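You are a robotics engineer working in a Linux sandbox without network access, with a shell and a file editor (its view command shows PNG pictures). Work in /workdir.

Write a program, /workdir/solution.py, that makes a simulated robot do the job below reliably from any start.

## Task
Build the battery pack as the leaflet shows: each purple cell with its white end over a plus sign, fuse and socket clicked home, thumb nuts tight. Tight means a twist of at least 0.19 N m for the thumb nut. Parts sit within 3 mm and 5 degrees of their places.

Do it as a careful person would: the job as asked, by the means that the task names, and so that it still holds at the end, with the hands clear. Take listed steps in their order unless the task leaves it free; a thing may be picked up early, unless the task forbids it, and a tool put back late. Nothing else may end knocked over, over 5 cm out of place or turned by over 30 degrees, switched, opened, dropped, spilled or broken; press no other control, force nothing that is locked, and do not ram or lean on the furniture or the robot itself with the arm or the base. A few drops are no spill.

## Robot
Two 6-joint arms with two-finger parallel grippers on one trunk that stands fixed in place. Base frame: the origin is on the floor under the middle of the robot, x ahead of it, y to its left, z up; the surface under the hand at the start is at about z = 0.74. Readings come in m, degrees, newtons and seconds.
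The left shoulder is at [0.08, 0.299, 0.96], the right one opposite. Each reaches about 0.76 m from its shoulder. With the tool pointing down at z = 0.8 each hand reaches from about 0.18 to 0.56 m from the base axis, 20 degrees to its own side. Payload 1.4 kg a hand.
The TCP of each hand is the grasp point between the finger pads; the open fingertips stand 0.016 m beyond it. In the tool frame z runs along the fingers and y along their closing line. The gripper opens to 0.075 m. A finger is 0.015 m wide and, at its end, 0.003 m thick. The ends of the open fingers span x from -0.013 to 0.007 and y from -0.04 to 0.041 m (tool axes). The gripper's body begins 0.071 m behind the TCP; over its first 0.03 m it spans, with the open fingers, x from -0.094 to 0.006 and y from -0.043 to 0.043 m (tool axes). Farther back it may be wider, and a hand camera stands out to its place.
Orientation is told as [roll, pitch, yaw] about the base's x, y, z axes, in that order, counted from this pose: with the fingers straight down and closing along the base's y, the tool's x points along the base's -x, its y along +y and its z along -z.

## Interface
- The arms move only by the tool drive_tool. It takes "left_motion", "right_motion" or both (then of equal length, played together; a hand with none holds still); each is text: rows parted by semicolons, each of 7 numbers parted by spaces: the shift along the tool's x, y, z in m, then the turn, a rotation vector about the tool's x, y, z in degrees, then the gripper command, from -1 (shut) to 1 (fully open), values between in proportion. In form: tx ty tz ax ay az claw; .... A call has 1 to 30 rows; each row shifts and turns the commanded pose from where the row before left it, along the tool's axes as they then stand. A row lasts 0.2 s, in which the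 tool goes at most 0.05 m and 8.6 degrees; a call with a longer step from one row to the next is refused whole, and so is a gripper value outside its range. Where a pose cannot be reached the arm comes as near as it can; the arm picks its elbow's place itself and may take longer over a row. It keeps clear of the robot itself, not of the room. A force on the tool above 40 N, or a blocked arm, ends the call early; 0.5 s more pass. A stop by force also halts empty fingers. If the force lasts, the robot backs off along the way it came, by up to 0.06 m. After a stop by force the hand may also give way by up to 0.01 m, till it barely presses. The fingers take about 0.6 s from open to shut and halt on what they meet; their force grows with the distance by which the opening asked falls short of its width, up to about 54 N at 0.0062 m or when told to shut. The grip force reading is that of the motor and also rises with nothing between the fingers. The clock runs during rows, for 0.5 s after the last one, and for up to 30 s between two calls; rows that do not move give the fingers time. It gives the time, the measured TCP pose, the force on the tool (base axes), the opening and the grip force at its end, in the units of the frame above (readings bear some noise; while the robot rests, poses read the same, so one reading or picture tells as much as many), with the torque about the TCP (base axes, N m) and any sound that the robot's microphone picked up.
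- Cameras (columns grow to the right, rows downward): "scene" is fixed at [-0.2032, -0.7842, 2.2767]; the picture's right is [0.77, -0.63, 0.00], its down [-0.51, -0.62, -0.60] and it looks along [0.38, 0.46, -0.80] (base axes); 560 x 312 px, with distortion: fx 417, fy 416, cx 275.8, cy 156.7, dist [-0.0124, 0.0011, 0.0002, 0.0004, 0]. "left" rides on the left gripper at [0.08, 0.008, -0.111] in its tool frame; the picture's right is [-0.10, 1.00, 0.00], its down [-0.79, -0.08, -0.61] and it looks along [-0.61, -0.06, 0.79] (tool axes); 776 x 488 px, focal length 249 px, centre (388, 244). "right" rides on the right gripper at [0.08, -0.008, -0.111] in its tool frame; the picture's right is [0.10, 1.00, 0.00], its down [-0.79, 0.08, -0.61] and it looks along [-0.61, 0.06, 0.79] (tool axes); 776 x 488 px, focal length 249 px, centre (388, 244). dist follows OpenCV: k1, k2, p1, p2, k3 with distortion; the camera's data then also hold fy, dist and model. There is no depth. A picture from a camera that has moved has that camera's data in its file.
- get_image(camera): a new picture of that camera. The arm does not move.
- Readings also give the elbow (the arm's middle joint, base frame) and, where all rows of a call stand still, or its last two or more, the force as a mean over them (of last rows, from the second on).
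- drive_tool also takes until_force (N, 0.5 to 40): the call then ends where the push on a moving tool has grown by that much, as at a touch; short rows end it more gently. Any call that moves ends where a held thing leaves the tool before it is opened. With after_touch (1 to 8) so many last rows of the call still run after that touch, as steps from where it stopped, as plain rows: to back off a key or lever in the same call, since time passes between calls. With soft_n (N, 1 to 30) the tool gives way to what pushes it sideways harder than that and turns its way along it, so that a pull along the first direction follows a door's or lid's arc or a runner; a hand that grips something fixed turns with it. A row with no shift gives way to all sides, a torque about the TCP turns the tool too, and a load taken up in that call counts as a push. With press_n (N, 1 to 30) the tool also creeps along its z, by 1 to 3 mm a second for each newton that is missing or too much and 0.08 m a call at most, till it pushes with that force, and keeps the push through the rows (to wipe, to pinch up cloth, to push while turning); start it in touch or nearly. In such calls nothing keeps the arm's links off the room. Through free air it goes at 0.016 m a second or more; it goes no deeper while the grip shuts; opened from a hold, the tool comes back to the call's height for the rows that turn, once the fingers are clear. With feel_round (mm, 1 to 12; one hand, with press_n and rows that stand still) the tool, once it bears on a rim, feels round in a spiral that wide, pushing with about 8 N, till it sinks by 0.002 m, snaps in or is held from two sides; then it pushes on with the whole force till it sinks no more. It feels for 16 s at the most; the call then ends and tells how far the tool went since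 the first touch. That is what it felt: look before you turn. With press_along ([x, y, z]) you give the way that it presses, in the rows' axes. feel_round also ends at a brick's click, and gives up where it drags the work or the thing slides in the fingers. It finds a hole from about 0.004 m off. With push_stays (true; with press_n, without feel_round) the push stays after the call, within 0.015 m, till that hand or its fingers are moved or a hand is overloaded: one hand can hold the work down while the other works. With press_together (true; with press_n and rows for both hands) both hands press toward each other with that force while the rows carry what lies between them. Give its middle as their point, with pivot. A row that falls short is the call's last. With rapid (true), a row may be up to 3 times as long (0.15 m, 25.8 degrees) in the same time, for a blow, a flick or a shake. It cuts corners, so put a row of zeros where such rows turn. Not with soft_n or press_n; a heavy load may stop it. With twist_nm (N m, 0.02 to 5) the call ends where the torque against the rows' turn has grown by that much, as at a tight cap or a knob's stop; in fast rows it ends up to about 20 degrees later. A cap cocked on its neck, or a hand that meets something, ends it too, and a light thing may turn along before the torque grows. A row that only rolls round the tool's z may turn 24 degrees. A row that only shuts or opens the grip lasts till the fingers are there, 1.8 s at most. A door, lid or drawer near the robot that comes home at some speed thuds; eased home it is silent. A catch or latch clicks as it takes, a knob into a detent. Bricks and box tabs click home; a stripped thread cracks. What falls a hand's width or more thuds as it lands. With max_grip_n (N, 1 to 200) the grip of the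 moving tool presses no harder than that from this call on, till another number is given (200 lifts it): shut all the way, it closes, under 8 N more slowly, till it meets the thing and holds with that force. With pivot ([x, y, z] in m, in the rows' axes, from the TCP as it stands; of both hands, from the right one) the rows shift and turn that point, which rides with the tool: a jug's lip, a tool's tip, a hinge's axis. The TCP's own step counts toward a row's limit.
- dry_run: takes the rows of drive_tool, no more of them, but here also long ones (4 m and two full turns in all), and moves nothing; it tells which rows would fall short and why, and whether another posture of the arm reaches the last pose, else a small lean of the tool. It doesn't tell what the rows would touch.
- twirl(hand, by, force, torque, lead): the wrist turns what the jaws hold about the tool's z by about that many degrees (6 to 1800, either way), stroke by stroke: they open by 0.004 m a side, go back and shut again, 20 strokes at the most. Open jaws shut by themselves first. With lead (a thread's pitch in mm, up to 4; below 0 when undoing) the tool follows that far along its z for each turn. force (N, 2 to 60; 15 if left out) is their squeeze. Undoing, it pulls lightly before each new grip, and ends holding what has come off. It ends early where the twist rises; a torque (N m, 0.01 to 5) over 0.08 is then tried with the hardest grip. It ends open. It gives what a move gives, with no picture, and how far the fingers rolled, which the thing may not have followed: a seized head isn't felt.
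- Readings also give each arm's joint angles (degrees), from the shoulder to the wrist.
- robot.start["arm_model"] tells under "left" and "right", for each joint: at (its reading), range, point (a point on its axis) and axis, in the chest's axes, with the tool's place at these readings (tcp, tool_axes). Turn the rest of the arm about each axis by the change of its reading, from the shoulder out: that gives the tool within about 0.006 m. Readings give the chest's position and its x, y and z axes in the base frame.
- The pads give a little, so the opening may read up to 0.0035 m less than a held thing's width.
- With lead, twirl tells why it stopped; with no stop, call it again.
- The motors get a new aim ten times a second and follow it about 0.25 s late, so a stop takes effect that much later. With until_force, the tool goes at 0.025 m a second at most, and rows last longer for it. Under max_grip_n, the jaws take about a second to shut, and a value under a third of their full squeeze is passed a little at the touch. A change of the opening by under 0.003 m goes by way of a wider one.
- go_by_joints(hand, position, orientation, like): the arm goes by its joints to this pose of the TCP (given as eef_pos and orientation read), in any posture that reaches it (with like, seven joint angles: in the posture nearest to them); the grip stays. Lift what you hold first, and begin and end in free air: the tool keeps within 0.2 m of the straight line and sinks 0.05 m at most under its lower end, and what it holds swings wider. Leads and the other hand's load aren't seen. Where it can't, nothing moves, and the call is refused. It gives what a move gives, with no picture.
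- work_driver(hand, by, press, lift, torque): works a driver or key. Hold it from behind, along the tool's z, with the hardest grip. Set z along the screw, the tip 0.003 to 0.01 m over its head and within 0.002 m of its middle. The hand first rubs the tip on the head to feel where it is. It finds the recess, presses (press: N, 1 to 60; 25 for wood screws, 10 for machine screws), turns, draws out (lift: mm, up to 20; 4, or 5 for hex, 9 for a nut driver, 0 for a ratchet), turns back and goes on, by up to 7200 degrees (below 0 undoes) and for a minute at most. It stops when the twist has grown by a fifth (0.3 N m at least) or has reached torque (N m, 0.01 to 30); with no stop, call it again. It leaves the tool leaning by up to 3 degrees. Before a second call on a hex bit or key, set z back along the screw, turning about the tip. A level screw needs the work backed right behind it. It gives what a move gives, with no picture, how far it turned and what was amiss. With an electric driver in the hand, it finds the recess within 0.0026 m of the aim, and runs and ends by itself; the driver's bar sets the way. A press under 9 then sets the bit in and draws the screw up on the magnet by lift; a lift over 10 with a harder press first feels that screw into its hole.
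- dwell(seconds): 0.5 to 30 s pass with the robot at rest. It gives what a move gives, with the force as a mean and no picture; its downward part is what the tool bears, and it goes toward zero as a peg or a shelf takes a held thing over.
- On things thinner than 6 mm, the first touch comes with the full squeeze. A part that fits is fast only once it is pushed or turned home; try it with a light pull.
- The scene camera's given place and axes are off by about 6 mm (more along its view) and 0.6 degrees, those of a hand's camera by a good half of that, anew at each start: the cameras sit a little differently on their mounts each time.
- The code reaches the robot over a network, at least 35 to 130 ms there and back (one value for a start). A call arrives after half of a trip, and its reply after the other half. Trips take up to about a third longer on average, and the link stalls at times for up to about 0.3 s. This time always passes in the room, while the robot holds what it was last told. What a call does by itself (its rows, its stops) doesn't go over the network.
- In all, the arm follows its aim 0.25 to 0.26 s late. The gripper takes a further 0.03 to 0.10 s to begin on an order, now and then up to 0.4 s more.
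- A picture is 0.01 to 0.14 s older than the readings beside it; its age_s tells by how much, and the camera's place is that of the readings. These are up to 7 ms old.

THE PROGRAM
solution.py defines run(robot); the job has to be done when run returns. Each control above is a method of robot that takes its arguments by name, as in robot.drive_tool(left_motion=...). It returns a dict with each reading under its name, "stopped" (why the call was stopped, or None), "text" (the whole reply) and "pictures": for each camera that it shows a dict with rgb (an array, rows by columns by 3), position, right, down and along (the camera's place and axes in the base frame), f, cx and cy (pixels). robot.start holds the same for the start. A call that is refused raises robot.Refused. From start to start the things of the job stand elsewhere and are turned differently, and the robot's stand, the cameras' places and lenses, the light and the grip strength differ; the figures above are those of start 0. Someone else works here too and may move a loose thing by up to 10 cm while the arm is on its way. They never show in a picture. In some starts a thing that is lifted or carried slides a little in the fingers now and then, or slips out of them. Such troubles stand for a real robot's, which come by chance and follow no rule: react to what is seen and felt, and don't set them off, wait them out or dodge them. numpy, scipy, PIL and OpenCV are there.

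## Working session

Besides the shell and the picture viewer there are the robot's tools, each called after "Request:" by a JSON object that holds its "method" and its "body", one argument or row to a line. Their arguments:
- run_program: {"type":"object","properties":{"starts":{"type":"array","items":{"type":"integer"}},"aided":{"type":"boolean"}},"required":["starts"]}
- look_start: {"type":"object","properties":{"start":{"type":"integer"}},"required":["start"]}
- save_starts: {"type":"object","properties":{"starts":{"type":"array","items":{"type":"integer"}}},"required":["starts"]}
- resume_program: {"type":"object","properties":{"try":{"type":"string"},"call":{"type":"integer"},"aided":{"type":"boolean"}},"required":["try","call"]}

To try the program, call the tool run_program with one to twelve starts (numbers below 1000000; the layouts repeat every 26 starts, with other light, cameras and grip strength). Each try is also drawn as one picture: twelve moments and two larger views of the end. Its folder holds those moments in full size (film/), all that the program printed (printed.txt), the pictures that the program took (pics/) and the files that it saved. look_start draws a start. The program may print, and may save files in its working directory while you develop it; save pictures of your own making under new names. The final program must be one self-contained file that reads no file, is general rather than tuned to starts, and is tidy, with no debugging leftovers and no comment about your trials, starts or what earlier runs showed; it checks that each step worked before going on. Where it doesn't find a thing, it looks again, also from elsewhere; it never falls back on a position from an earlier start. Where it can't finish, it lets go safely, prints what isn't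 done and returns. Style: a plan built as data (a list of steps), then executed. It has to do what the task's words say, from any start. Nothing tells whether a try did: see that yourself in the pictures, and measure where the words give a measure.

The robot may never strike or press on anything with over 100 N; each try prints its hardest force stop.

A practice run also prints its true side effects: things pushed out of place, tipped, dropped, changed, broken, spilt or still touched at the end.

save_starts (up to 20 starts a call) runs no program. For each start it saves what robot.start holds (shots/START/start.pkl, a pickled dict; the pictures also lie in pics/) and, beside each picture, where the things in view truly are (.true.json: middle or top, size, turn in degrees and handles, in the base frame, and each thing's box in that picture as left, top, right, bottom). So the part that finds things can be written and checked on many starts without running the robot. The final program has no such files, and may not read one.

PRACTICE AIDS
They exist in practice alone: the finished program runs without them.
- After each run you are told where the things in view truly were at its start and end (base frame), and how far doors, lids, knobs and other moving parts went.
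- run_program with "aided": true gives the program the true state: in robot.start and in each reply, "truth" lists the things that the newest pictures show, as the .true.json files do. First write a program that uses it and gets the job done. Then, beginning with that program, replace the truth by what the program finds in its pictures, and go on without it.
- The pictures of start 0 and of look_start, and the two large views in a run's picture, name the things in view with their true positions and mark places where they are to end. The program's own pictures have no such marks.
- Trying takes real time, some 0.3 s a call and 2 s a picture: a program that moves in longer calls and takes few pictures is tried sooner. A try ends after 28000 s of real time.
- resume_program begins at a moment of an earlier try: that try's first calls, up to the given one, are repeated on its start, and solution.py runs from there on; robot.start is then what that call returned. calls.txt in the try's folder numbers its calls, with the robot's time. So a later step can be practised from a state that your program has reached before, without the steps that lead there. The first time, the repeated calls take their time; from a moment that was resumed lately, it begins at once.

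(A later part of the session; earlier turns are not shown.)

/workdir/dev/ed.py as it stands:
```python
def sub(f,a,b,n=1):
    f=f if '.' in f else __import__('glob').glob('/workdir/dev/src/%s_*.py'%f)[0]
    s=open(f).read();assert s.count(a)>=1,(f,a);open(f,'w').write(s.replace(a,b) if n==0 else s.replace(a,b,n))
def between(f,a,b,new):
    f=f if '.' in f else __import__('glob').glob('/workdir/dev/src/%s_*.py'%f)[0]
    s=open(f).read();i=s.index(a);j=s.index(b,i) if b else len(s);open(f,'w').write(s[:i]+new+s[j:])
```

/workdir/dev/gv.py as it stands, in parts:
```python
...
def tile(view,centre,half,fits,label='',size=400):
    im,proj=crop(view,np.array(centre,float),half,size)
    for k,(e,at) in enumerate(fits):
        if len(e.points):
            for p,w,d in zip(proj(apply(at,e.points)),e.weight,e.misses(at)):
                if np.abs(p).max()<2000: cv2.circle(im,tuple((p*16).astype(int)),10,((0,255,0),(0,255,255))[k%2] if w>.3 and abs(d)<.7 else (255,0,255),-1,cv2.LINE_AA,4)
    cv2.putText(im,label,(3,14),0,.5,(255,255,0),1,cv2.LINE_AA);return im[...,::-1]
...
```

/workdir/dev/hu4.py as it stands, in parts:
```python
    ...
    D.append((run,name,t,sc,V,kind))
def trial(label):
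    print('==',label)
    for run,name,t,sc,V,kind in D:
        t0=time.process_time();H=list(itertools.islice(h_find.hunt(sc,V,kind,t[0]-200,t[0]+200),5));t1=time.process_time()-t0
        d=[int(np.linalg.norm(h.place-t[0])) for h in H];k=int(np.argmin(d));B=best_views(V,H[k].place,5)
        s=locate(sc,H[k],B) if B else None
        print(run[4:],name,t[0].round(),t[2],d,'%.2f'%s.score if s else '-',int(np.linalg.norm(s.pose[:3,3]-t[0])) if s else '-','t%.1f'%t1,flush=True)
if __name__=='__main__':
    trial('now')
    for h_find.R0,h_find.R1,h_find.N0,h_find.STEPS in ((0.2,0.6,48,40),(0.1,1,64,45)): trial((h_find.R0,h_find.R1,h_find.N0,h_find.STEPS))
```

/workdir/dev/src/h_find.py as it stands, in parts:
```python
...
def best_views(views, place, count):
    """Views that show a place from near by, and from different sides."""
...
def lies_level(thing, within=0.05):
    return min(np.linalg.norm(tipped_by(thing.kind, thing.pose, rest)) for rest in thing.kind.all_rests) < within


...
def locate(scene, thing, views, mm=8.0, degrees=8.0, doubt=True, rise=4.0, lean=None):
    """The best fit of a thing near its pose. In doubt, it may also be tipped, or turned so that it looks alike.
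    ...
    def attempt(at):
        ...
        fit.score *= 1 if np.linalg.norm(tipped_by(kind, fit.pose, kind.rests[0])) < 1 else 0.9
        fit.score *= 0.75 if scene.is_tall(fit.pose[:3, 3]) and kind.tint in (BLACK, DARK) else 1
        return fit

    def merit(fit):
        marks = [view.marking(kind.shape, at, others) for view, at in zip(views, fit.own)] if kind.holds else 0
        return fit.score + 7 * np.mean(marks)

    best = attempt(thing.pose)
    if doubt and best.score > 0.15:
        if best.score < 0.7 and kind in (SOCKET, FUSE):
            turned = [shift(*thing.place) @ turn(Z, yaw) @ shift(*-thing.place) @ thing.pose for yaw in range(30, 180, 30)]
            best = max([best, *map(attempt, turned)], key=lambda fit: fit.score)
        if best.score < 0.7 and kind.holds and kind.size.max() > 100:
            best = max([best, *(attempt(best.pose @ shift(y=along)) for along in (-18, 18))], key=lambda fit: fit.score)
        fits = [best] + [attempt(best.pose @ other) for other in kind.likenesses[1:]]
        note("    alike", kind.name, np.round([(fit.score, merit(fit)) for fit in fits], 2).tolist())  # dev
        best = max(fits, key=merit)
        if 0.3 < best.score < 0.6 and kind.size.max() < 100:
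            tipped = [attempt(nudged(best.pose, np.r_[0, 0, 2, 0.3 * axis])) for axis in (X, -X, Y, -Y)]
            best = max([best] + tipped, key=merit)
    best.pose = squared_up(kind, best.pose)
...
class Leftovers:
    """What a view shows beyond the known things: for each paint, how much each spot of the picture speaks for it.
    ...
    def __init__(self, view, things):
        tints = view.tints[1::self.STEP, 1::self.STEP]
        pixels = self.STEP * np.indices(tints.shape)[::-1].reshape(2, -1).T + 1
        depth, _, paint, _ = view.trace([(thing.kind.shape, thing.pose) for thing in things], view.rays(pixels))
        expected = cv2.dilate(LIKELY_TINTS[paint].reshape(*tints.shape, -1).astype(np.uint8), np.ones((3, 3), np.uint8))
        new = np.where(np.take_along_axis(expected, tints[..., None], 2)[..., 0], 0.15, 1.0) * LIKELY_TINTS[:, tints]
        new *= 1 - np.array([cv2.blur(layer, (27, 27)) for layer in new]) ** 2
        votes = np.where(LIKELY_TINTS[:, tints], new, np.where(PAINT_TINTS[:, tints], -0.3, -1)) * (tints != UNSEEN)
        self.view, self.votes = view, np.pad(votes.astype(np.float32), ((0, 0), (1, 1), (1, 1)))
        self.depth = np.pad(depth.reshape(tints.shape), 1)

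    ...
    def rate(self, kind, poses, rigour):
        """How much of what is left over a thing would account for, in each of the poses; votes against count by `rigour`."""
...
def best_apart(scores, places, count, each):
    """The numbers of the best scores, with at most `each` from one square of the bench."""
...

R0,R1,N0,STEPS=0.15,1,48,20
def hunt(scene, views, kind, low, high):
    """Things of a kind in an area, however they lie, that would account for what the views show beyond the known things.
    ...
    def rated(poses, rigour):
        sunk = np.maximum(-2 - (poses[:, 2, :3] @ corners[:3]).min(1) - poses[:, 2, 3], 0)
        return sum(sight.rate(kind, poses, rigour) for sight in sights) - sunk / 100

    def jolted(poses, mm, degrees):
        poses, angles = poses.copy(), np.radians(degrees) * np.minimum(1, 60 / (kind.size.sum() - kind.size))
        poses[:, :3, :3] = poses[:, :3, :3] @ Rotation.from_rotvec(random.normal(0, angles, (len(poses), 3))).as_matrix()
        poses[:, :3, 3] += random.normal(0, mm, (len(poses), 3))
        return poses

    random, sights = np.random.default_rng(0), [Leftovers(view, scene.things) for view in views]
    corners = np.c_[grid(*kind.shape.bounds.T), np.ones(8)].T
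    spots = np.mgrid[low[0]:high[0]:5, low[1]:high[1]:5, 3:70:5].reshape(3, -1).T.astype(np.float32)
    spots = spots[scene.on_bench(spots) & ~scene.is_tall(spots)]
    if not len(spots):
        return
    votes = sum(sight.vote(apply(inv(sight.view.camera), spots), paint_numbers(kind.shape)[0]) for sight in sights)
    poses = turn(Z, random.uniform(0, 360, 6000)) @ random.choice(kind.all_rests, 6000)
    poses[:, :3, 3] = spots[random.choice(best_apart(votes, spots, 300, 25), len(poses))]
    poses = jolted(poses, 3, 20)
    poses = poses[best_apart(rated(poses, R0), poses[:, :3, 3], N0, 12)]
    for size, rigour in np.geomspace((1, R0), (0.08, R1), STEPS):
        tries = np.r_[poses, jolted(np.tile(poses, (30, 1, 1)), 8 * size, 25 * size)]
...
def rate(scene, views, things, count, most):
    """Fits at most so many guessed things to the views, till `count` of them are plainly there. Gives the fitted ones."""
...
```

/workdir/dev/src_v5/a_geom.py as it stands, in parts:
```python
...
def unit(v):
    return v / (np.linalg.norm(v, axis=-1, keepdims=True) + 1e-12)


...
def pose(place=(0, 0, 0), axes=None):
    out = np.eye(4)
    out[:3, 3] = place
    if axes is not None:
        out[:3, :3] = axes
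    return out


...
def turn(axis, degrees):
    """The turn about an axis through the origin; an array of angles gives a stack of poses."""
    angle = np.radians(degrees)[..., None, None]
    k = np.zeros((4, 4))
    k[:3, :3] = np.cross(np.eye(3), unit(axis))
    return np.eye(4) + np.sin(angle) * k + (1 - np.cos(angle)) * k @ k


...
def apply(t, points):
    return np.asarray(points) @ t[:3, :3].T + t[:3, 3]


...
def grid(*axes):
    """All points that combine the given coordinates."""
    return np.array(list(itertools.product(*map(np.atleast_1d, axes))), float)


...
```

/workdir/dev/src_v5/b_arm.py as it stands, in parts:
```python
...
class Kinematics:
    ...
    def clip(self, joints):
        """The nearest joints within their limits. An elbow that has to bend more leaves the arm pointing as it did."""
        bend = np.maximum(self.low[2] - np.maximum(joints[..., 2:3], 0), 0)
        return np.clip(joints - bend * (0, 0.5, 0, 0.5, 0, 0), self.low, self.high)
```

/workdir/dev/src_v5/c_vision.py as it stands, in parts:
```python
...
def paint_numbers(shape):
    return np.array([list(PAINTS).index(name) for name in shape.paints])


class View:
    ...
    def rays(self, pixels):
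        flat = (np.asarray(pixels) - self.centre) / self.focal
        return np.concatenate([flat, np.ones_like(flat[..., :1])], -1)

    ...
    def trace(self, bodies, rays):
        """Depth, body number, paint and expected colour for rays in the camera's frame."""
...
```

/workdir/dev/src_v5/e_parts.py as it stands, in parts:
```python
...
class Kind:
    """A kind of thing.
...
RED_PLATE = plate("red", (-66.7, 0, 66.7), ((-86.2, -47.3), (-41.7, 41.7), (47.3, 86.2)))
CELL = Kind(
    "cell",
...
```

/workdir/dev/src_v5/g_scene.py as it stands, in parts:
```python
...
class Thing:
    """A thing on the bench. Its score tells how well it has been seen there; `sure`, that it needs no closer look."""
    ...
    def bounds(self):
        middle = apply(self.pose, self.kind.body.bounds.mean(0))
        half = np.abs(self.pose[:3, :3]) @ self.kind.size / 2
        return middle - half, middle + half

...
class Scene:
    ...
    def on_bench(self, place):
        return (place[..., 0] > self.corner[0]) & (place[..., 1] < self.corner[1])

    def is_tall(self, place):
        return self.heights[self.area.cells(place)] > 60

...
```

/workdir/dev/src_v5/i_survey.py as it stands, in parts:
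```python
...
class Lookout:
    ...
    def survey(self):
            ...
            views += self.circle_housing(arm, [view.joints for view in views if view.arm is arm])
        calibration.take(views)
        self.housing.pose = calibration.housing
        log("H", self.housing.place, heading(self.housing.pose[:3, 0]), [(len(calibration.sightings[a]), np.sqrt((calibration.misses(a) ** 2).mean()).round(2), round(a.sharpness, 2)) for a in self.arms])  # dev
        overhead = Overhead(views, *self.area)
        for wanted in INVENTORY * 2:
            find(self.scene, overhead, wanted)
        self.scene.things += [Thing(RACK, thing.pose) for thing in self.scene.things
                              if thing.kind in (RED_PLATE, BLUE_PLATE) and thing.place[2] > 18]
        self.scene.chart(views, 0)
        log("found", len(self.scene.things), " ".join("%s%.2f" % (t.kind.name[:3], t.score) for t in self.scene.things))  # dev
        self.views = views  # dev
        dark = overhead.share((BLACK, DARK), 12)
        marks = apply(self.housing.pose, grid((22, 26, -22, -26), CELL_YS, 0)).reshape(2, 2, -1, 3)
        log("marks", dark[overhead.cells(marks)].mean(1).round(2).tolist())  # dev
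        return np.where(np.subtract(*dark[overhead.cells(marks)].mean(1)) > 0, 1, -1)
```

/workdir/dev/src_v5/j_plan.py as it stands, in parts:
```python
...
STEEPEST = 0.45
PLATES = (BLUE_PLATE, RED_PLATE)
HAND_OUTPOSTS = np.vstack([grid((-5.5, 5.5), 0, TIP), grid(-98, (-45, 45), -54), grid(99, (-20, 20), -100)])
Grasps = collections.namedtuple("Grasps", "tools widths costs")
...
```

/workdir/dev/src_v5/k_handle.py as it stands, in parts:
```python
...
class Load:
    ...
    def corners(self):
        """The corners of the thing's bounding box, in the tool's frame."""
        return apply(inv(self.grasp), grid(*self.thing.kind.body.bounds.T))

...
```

View /workdir/v/a.png

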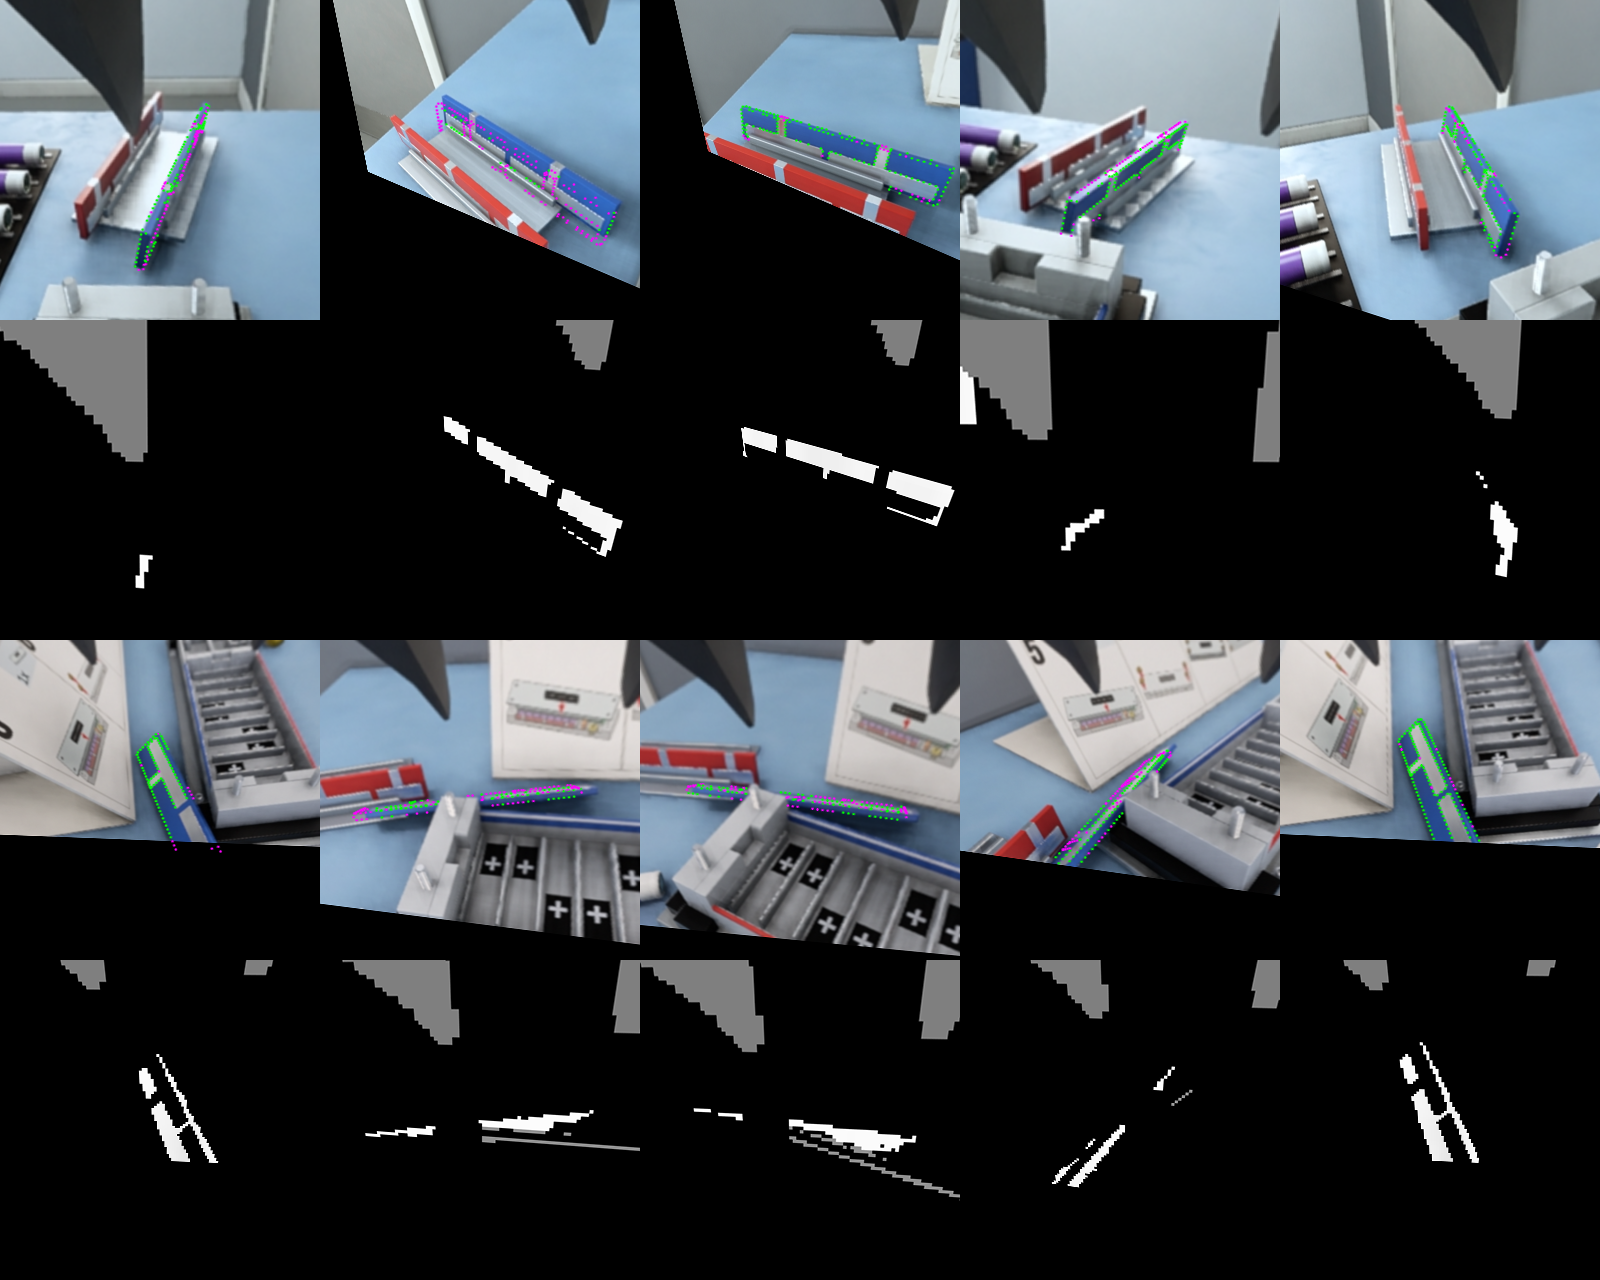

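```bash
cd /workdir/dev; python - <<'E'
from ed import *
sub('h','''        self.view, self.votes = view, np.pad(votes.astype(np.float32), ((0, 0), (1, 1), (1, 1)))''','''        votes = np.maximum(votes, [DIL * cv2.dilate(layer, np.ones((3, 3))) - (1 - DIL) * (layer < 0) * SUB for layer in votes.clip(-1e-9)] if 0 else DIL * np.array([cv2.dilate(layer, np.ones((3, 3))) for layer in votes]) + (1 - DIL) * votes)
        self.view, self.votes = view, np.pad(votes.astype(np.float32), ((0, 0), (1, 1), (1, 1)))''')
between('h','''        votes = np.maximum(votes, [DIL''','''        self.view, self.votes''','''        votes += DIL * (np.array([cv2.dilate(layer, np.ones((3, 3))) for layer in votes]) - votes)
''')
between('h','''        sunk = np.maximum''','''    def jolted''','''        lowest = (poses[:, 2, :3] @ corners[:3]).min(1) + poses[:, 2, 3]
        loose = np.maximum(np.maximum(-2 - lowest, lowest - support(poses[:, :3, 3]) - 4), 0)
        rates = np.array([sight.rate(kind, poses, rigour) for sight in sights])
        return (np.sign(rates) * (np.sqrt(np.abs(rates) + SOFT) - np.sqrt(SOFT))).sum(0) - loose / 50

    def support(places):
        return (((places[:, None] > lows - 10) & (places[:, None] < highs + 10))[..., :2].all(2) * highs[:, 2]).max(1)

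''')
sub('h','''    corners = np.c_[grid(*kind.shape.bounds.T), np.ones(8)].T
''','''    corners = np.c_[grid(*kind.shape.bounds.T), np.ones(8)].T
    lows, highs = np.array([thing.bounds() for thing in scene.things], np.float32).transpose(1, 0, 2)
''')
sub('h','''    spots = spots[scene.on_bench(spots) & ~scene.is_tall(spots)]
''','''    spots = spots[scene.on_bench(spots) & ~scene.is_tall(spots) & (spots[:, 2] < support(spots) + 28)]
''')
sub('h','R0,R1,N0,STEPS=0.15,1,48,20','R0,R1,N0,STEPS,DIL,SOFT=0.15,0.4,48,30,0.6,0.02')
between('hu4.py','def trial',None,'''def trial(label):
    print('==',label)
    for run,name,t,sc,V,kind in D:
        t0=time.process_time();H=list(itertools.islice(h_find.hunt(sc,V,kind,t[0]-200,t[0]+200),5));t1=time.process_time()-t0
        F=[locate(sc,h,B) for h in H for B in [best_views(V,h.place,5)] if B]
        print(run[4:],name,t[2],' '.join('%d>%d:%.2f'%(np.linalg.norm(h.place-t[0]),np.linalg.norm(f.pose[:3,3]-t[0]),f.score) for h,f in zip(H,F)),'t%.1f'%t1,flush=True)
if __name__=='__main__':
    trial('now')
''')
E
python hu4.py
```

```text
== now
start18 lid 15 14>20:0.24 16>22:0.19 8>13:0.53 17>18:0.47 17>11:0.55 t3.6
start12 blue plate 12 25>24:0.62 238>227:0.03 231>223:0.04 230>231:0.06 107>105:0.20 t4.0
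start17 board 20 39>39:0.18 32>47:0.04 31>33:0.53 44>41:0.21 34>42:0.47 t3.9
start15 blue plate 126 30>30:0.13 40>41:0.10 9>5:0.11 4>2:0.10 48>48:0.10 t3.7
start19 blue plate 3 6>7:0.65 20>11:0.35 6>7:0.82 32>8:0.33 22>17:0.14 t3.7
start19 red plate 79 5>6:0.73 17>5:0.68 12>6:0.73 57>57:0.11 26>27:0.14 t4.0
start20 blue plate 34 25>9:0.47 50>44:0.34 25>43:0.34 52>44:0.33 24>21:0.15 t3.8
start20 red plate 0 5>6:0.45 7>7:0.19 19>18:0.15 29>29:0.14 17>8:0.69 t4.7
start20 bar 0 14>9:0.76 13>9:0.76 30>9:0.76 19>8:0.75 t3.7
start20 fuse 90 11>11:0.89 12>11:0.89 8>11:0.89 8>11:0.89 t3.5
start20 socket 0 10>11:0.87 13>10:0.29 13>12:0.39 12>9:0.47 80>85:0.19 t3.8
start20 board 0 11>10:0.75 10>10:0.76 245>242:0.13 205>204:0.11 199>202:0.09 t3.4
start20 lid 12 13>11:0.10 12>14:0.39 160>174:0.26 165>164:0.17 164>177:0.21 t3.5
start20 nut 2 9>8:0.39 10>8:0.39 59>63:0.12 62>64:0.00 177>172:0.78 t3.9
```

```bash
cd /workdir/dev; python - <<'E'
from ed import *
between('h','class Leftovers:','def best_apart','''class Leftovers:
    """What a view shows beyond the known things: for each paint, how much each spot of the picture speaks for it.

    Wide fields of one tint say little, as they are larger than any part. There is a lenient and a strict vote."""

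    STEP = 3

    def __init__(self, view, things):
        tints, square = view.tints[1::self.STEP, 1::self.STEP], np.ones((3, 3), np.uint8)
        pixels = self.STEP * np.indices(tints.shape)[::-1].reshape(2, -1).T + 1
        depth, _, paint, _ = view.trace([(thing.kind.shape, thing.pose) for thing in things], view.rays(pixels))
        expected = cv2.dilate(LIKELY_TINTS[paint].reshape(*tints.shape, -1).astype(np.uint8), square)
        new = np.where(np.take_along_axis(expected, tints[..., None], 2)[..., 0], 0.15, 1.0) * LIKELY_TINTS[:, tints]
        new *= 1 - np.array([cv2.blur(layer, (27, 27)) for layer in new]) ** 2
        strict = np.where(LIKELY_TINTS[:, tints], new, np.where(PAINT_TINTS[:, tints], -0.3, -1) * STRICT) * (tints != UNSEEN)
        lenient = 0.4 * strict + 0.6 * np.array([cv2.dilate(layer, square) for layer in strict])
        votes = np.array([np.maximum(lenient, 0.2 * lenient), strict], np.float32)
        self.view, self.votes = view, np.pad(votes, ((0, 0), (0, 0), (1, 1), (1, 1)))
        self.depth = np.pad(depth.reshape(tints.shape), 1)

    def vote(self, local, paints, strict):
        """The votes for points of these paints, given in the camera's frame. Hidden ones get none."""
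        cells = (self.view.pixels(local) + 0.5) / self.STEP + 1
        column, row = np.moveaxis(cells.clip(0, np.array(self.depth.shape[::-1]) - 1).astype(int), -1, 0)
        return self.votes[int(strict), paints, row, column] * (local[..., 2] < self.depth[row, column] + 6)

    def rate(self, kind, poses, strict):
        """How much of what is left over a thing would account for, in each of the poses."""
        middles, normals, paints = kind.patches
        seen = (inv(self.view.camera) @ poses).astype(np.float32)
        eyes = -(seen[:, None, :3, 3] @ seen[:, :3, :3])
        weights = np.maximum((unit(eyes - middles) * normals).sum(2), 0) * np.where(USUAL_TINTS[paints] == GREY, 0.3, 1)
        return (weights * self.vote(middles @ seen[:, :3, :3].transpose(0, 2, 1) + seen[:, None, :3, 3], paints, strict)).mean(1)


''')
between('h','R0,R1,N0','def plain_score','''STRICT,N0,SW,SOFT=0.6,48,0.35,0.02
def hunt(scene, views, kind, low, high):
    """Things of a kind in an area, however they lie, that would account for what the views show beyond the known things.

    Poses drawn at random where the thing's colour is left over are bettered by ever smaller jolts, and by half turns.
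    They score best where many views agree, and where they rest on something."""
    def support(places):
        return (((places[:, None] > lows - 10) & (places[:, None] < highs + 10))[..., :2].all(2) * highs[:, 2]).max(1)

    def rated(poses, strict):
        lowest = (poses[:, 2, :3] @ corners[:3]).min(1) + poses[:, 2, 3]
        afloat = np.maximum(-2 - lowest, lowest - support(poses[:, :3, 3]) - 4).clip(0)
        rates = np.array([sight.rate(kind, poses, strict) for sight in sights])
        return (rates / np.sqrt(np.abs(rates) + SOFT)).sum(0) - afloat / 50

    def jolted(poses, mm, degrees):
        angles = np.radians(degrees) * np.minimum(1, 60 / (kind.size.sum() - kind.size))
        flips = np.pi * np.eye(25, 3)[random.integers(25, size=len(poses))]
        turns = Rotation.from_rotvec(random.normal(0, angles, flips.shape)) * Rotation.from_rotvec(flips)
        poses = poses.copy()
        poses[:, :3, :3] = poses[:, :3, :3] @ turns.as_matrix()
        poses[:, :3, 3] += random.normal(0, mm, flips.shape)
        return poses

    random, sights = np.random.default_rng(len(views)), [Leftovers(view, scene.things) for view in views]
    corners = np.c_[grid(*kind.shape.bounds.T), np.ones(8)].T
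    lows, highs = np.array([thing.bounds() for thing in scene.things], np.float32).transpose(1, 0, 2)
    spots = np.mgrid[low[0]:high[0]:5, low[1]:high[1]:5, 3:70:5].reshape(3, -1).T.astype(np.float32)
    spots = spots[scene.on_bench(spots) & ~scene.is_tall(spots)]
    spots = spots[spots[:, 2] < support(spots) + 28]
    if not (len(spots) and views):
        return
    votes = sum(sight.vote(apply(inv(sight.view.camera), spots), paint_numbers(kind.shape)[0], False) for sight in sights)
    poses = turn(Z, random.uniform(0, 360, 9000)) @ random.choice(kind.all_rests, 9000)
    poses[:, :3, 3] = spots[random.choice(best_apart(votes, spots, 300, 25), len(poses))]
    poses = jolted(poses, 3, 20)
    poses = poses[best_apart(rated(poses, False), poses[:, :3, 3], N0, 12)]
    for size in np.geomspace(1, 0.08, 36):
        tries = np.r_[poses, jolted(np.tile(poses, (40, 1, 1)), 8 * size, 25 * size)]
        scores = rated(tries, size < SW).reshape(-1, len(poses))
        poses = tries.reshape(*scores.shape, 4, 4)[scores.argmax(0), np.arange(len(poses))]
        poses = poses[best_apart(scores.max(0), poses[:, :3, 3], max(int(0.97 * len(poses)), 20), 8)]
    note("   hunt", np.sort(scores.max(0))[::-1][:5].round(2).tolist())  # dev
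    while len(poses):
        yield Thing(kind, poses[0])
        ends = poses[:, None] @ kind.twins @ corners
        poses = poses[np.abs(ends - poses[0] @ corners).max((2, 3)).min(1) > 10 + 10 * (kind.spin is not None)]


''')
E
echo "    h_find.STRICT=0.3;trial('0.3')" >> hu4.py; python hu4.py
```

```text
== now
start18 lid 15 15>19:0.23 8>8:0.51 19>14:0.54 15>11:0.46 13>13:0.35 t5.3
start12 blue plate 12 240>229:0.03 239>235:0.11 24>24:0.62 107>105:0.23 217>217:0.04 t6.1
start17 board 20 57>52:0.15 34>33:0.57 23>10:0.33 47>47:0.08 29>34:0.03 t5.8
start15 blue plate 126 19>23:0.09 17>14:0.06 46>44:0.10 17>14:0.12 51>52:0.10 t5.6
start19 blue plate 3 8>8:0.83 6>7:0.78 15>8:0.78 18>8:0.77 50>42:0.43 t5.0
start19 red plate 79 5>6:0.73 18>5:0.68 14>6:0.73 13>6:0.73 38>61:0.36 t5.5
start20 blue plate 34 23>9:0.67 25>21:0.15 26>21:0.15 25>8:0.57 26>10:0.40 t6.2
start20 red plate 0 32>62:0.33 4>8:0.20 7>9:0.18 34>34:0.11 8>10:0.14 t5.9
start20 bar 0 11>9:0.75 17>9:0.53 t5.3
start20 fuse 90 11>11:0.89 11>11:0.89 7>11:0.89 t5.3
start20 socket 0 11>11:0.87 10>11:0.87 11>8:0.38 14>12:0.48 t4.0
start20 board 0 11>10:0.75 t4.0
start20 lid 12 11>13:0.52 11>11:0.11 15>15:0.05 14>16:0.05 128>123:0.08 t5.2
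start20 nut 2 9>8:0.40 9>9:0.34 t4.7
== 0.3
start18 lid 15 14>14:0.17 20>20:0.11 8>8:0.58 t4.3
start12 blue plate 12 25>24:0.61 106>105:0.27 105>104:0.11 25>25:0.28 231>225:0.04 t5.7
start17 board 20 40>39:0.19 55>52:0.12 30>47:0.04 27>39:0.46 27>21:0.27 t6.7
start15 blue plate 126 34>39:0.10 41>40:0.09 12>12:0.10 35>37:0.13 14>16:0.14 t5.9
start19 blue plate 3 6>7:0.83 20>16:0.08 46>45:0.15 51>46:0.10 52>48:0.05 t5.0
start19 red plate 79 5>6:0.73 18>18:0.14 13>6:0.73 31>6:0.72 47>61:0.36 t5.2
start20 blue plate 34 23>9:0.67 21>9:0.66 15>9:0.66 24>21:0.15 50>27:0.23 t5.5
start20 red plate 0 5>8:0.21 19>23:0.20 16>18:0.06 34>34:0.09 19>27:0.18 t5.7
start20 bar 0 11>9:0.72 18>9:0.77 t4.7
start20 fuse 90 11>11:0.89 11>11:0.89 15>11:0.89 t4.9
start20 socket 0 10>11:0.87 10>11:0.87 12>10:0.35 14>14:0.42 14>9:0.43 t4.1
start20 board 0 11>10:0.75 25>33:0.11 t4.2
start20 lid 12 15>14:0.07 11>16:0.52 162>160:0.17 132>134:0.22 111>110:0.21 t5.2
start20 nut 2 9>8:0.39 t4.0
```

```bash
cd /workdir/dev; python - <<'E'
from ed import *
sub('h','''    best = attempt(thing.pose)
    if doubt and best.score > 0.15:
''','''    best = attempt(thing.pose)
    if doubt and best.score < 0.6 and kind.size.max() > 100 and not lies_level(thing):
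        rolled = thing.pose @ turn(Y, np.array([-36, -16, 16, 36] + [144, 180, 216] * (kind in PLATES)))
        best = max([best, *map(attempt, rolled)], key=lambda fit: fit.score)
    if doubt and best.score > 0.15:
''')
sub('j','PLATES = (BLUE_PLATE, RED_PLATE)\n','')
sub('e','CELL = Kind(','PLATES = (BLUE_PLATE, RED_PLATE)\nCELL = Kind(')
sub('i','thing.kind in (RED_PLATE, BLUE_PLATE)','thing.kind in PLATES')
E
sed -i '$d' hu4.py; time python hu4.py
```

```text
== now
start18 lid 15 15>12:0.46 8>8:0.68 19>14:0.54 15>11:0.46 13>13:0.35 t6.0
start12 blue plate 12 240>237:0.07 239>234:0.14 24>24:0.62 107>104:0.25 217>221:0.05 t5.8
start17 board 20 57>52:0.15 34>33:0.57 23>10:0.33 47>47:0.08 29>34:0.03 t5.9
start15 blue plate 126 19>18:0.13 17>6:0.34 46>31:0.20 17>4:0.23 51>25:0.16 t5.4
start19 blue plate 3 8>8:0.83 6>7:0.78 15>8:0.78 18>8:0.77 50>42:0.43 t5.3
start19 red plate 79 5>6:0.73 18>20:0.52 14>6:0.73 13>6:0.73 38>61:0.36 t6.0
start20 blue plate 34 23>9:0.67 25>21:0.15 26>26:0.28 25>9:0.47 26>11:0.36 t7.3
start20 red plate 0 32>10:0.48 4>4:0.34 7>5:0.20 34>13:0.28 8>8:0.19 t7.6
start20 bar 0 11>9:0.75 17>8:0.64 t7.3
start20 fuse 90 11>11:0.89 11>11:0.89 7>11:0.89 t9.0
start20 socket 0 11>11:0.87 10>11:0.87 11>8:0.38 14>12:0.48 t6.1
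start20 board 0 11>10:0.75 t4.8
start20 lid 12 11>9:0.65 11>9:0.52 15>9:0.68 14>18:0.29 128>121:0.19 t6.3
start20 nut 2 9>8:0.40 9>9:0.34 t4.4
real	2m34.609s
user	2m19.927s
sys	0m14.572s
```

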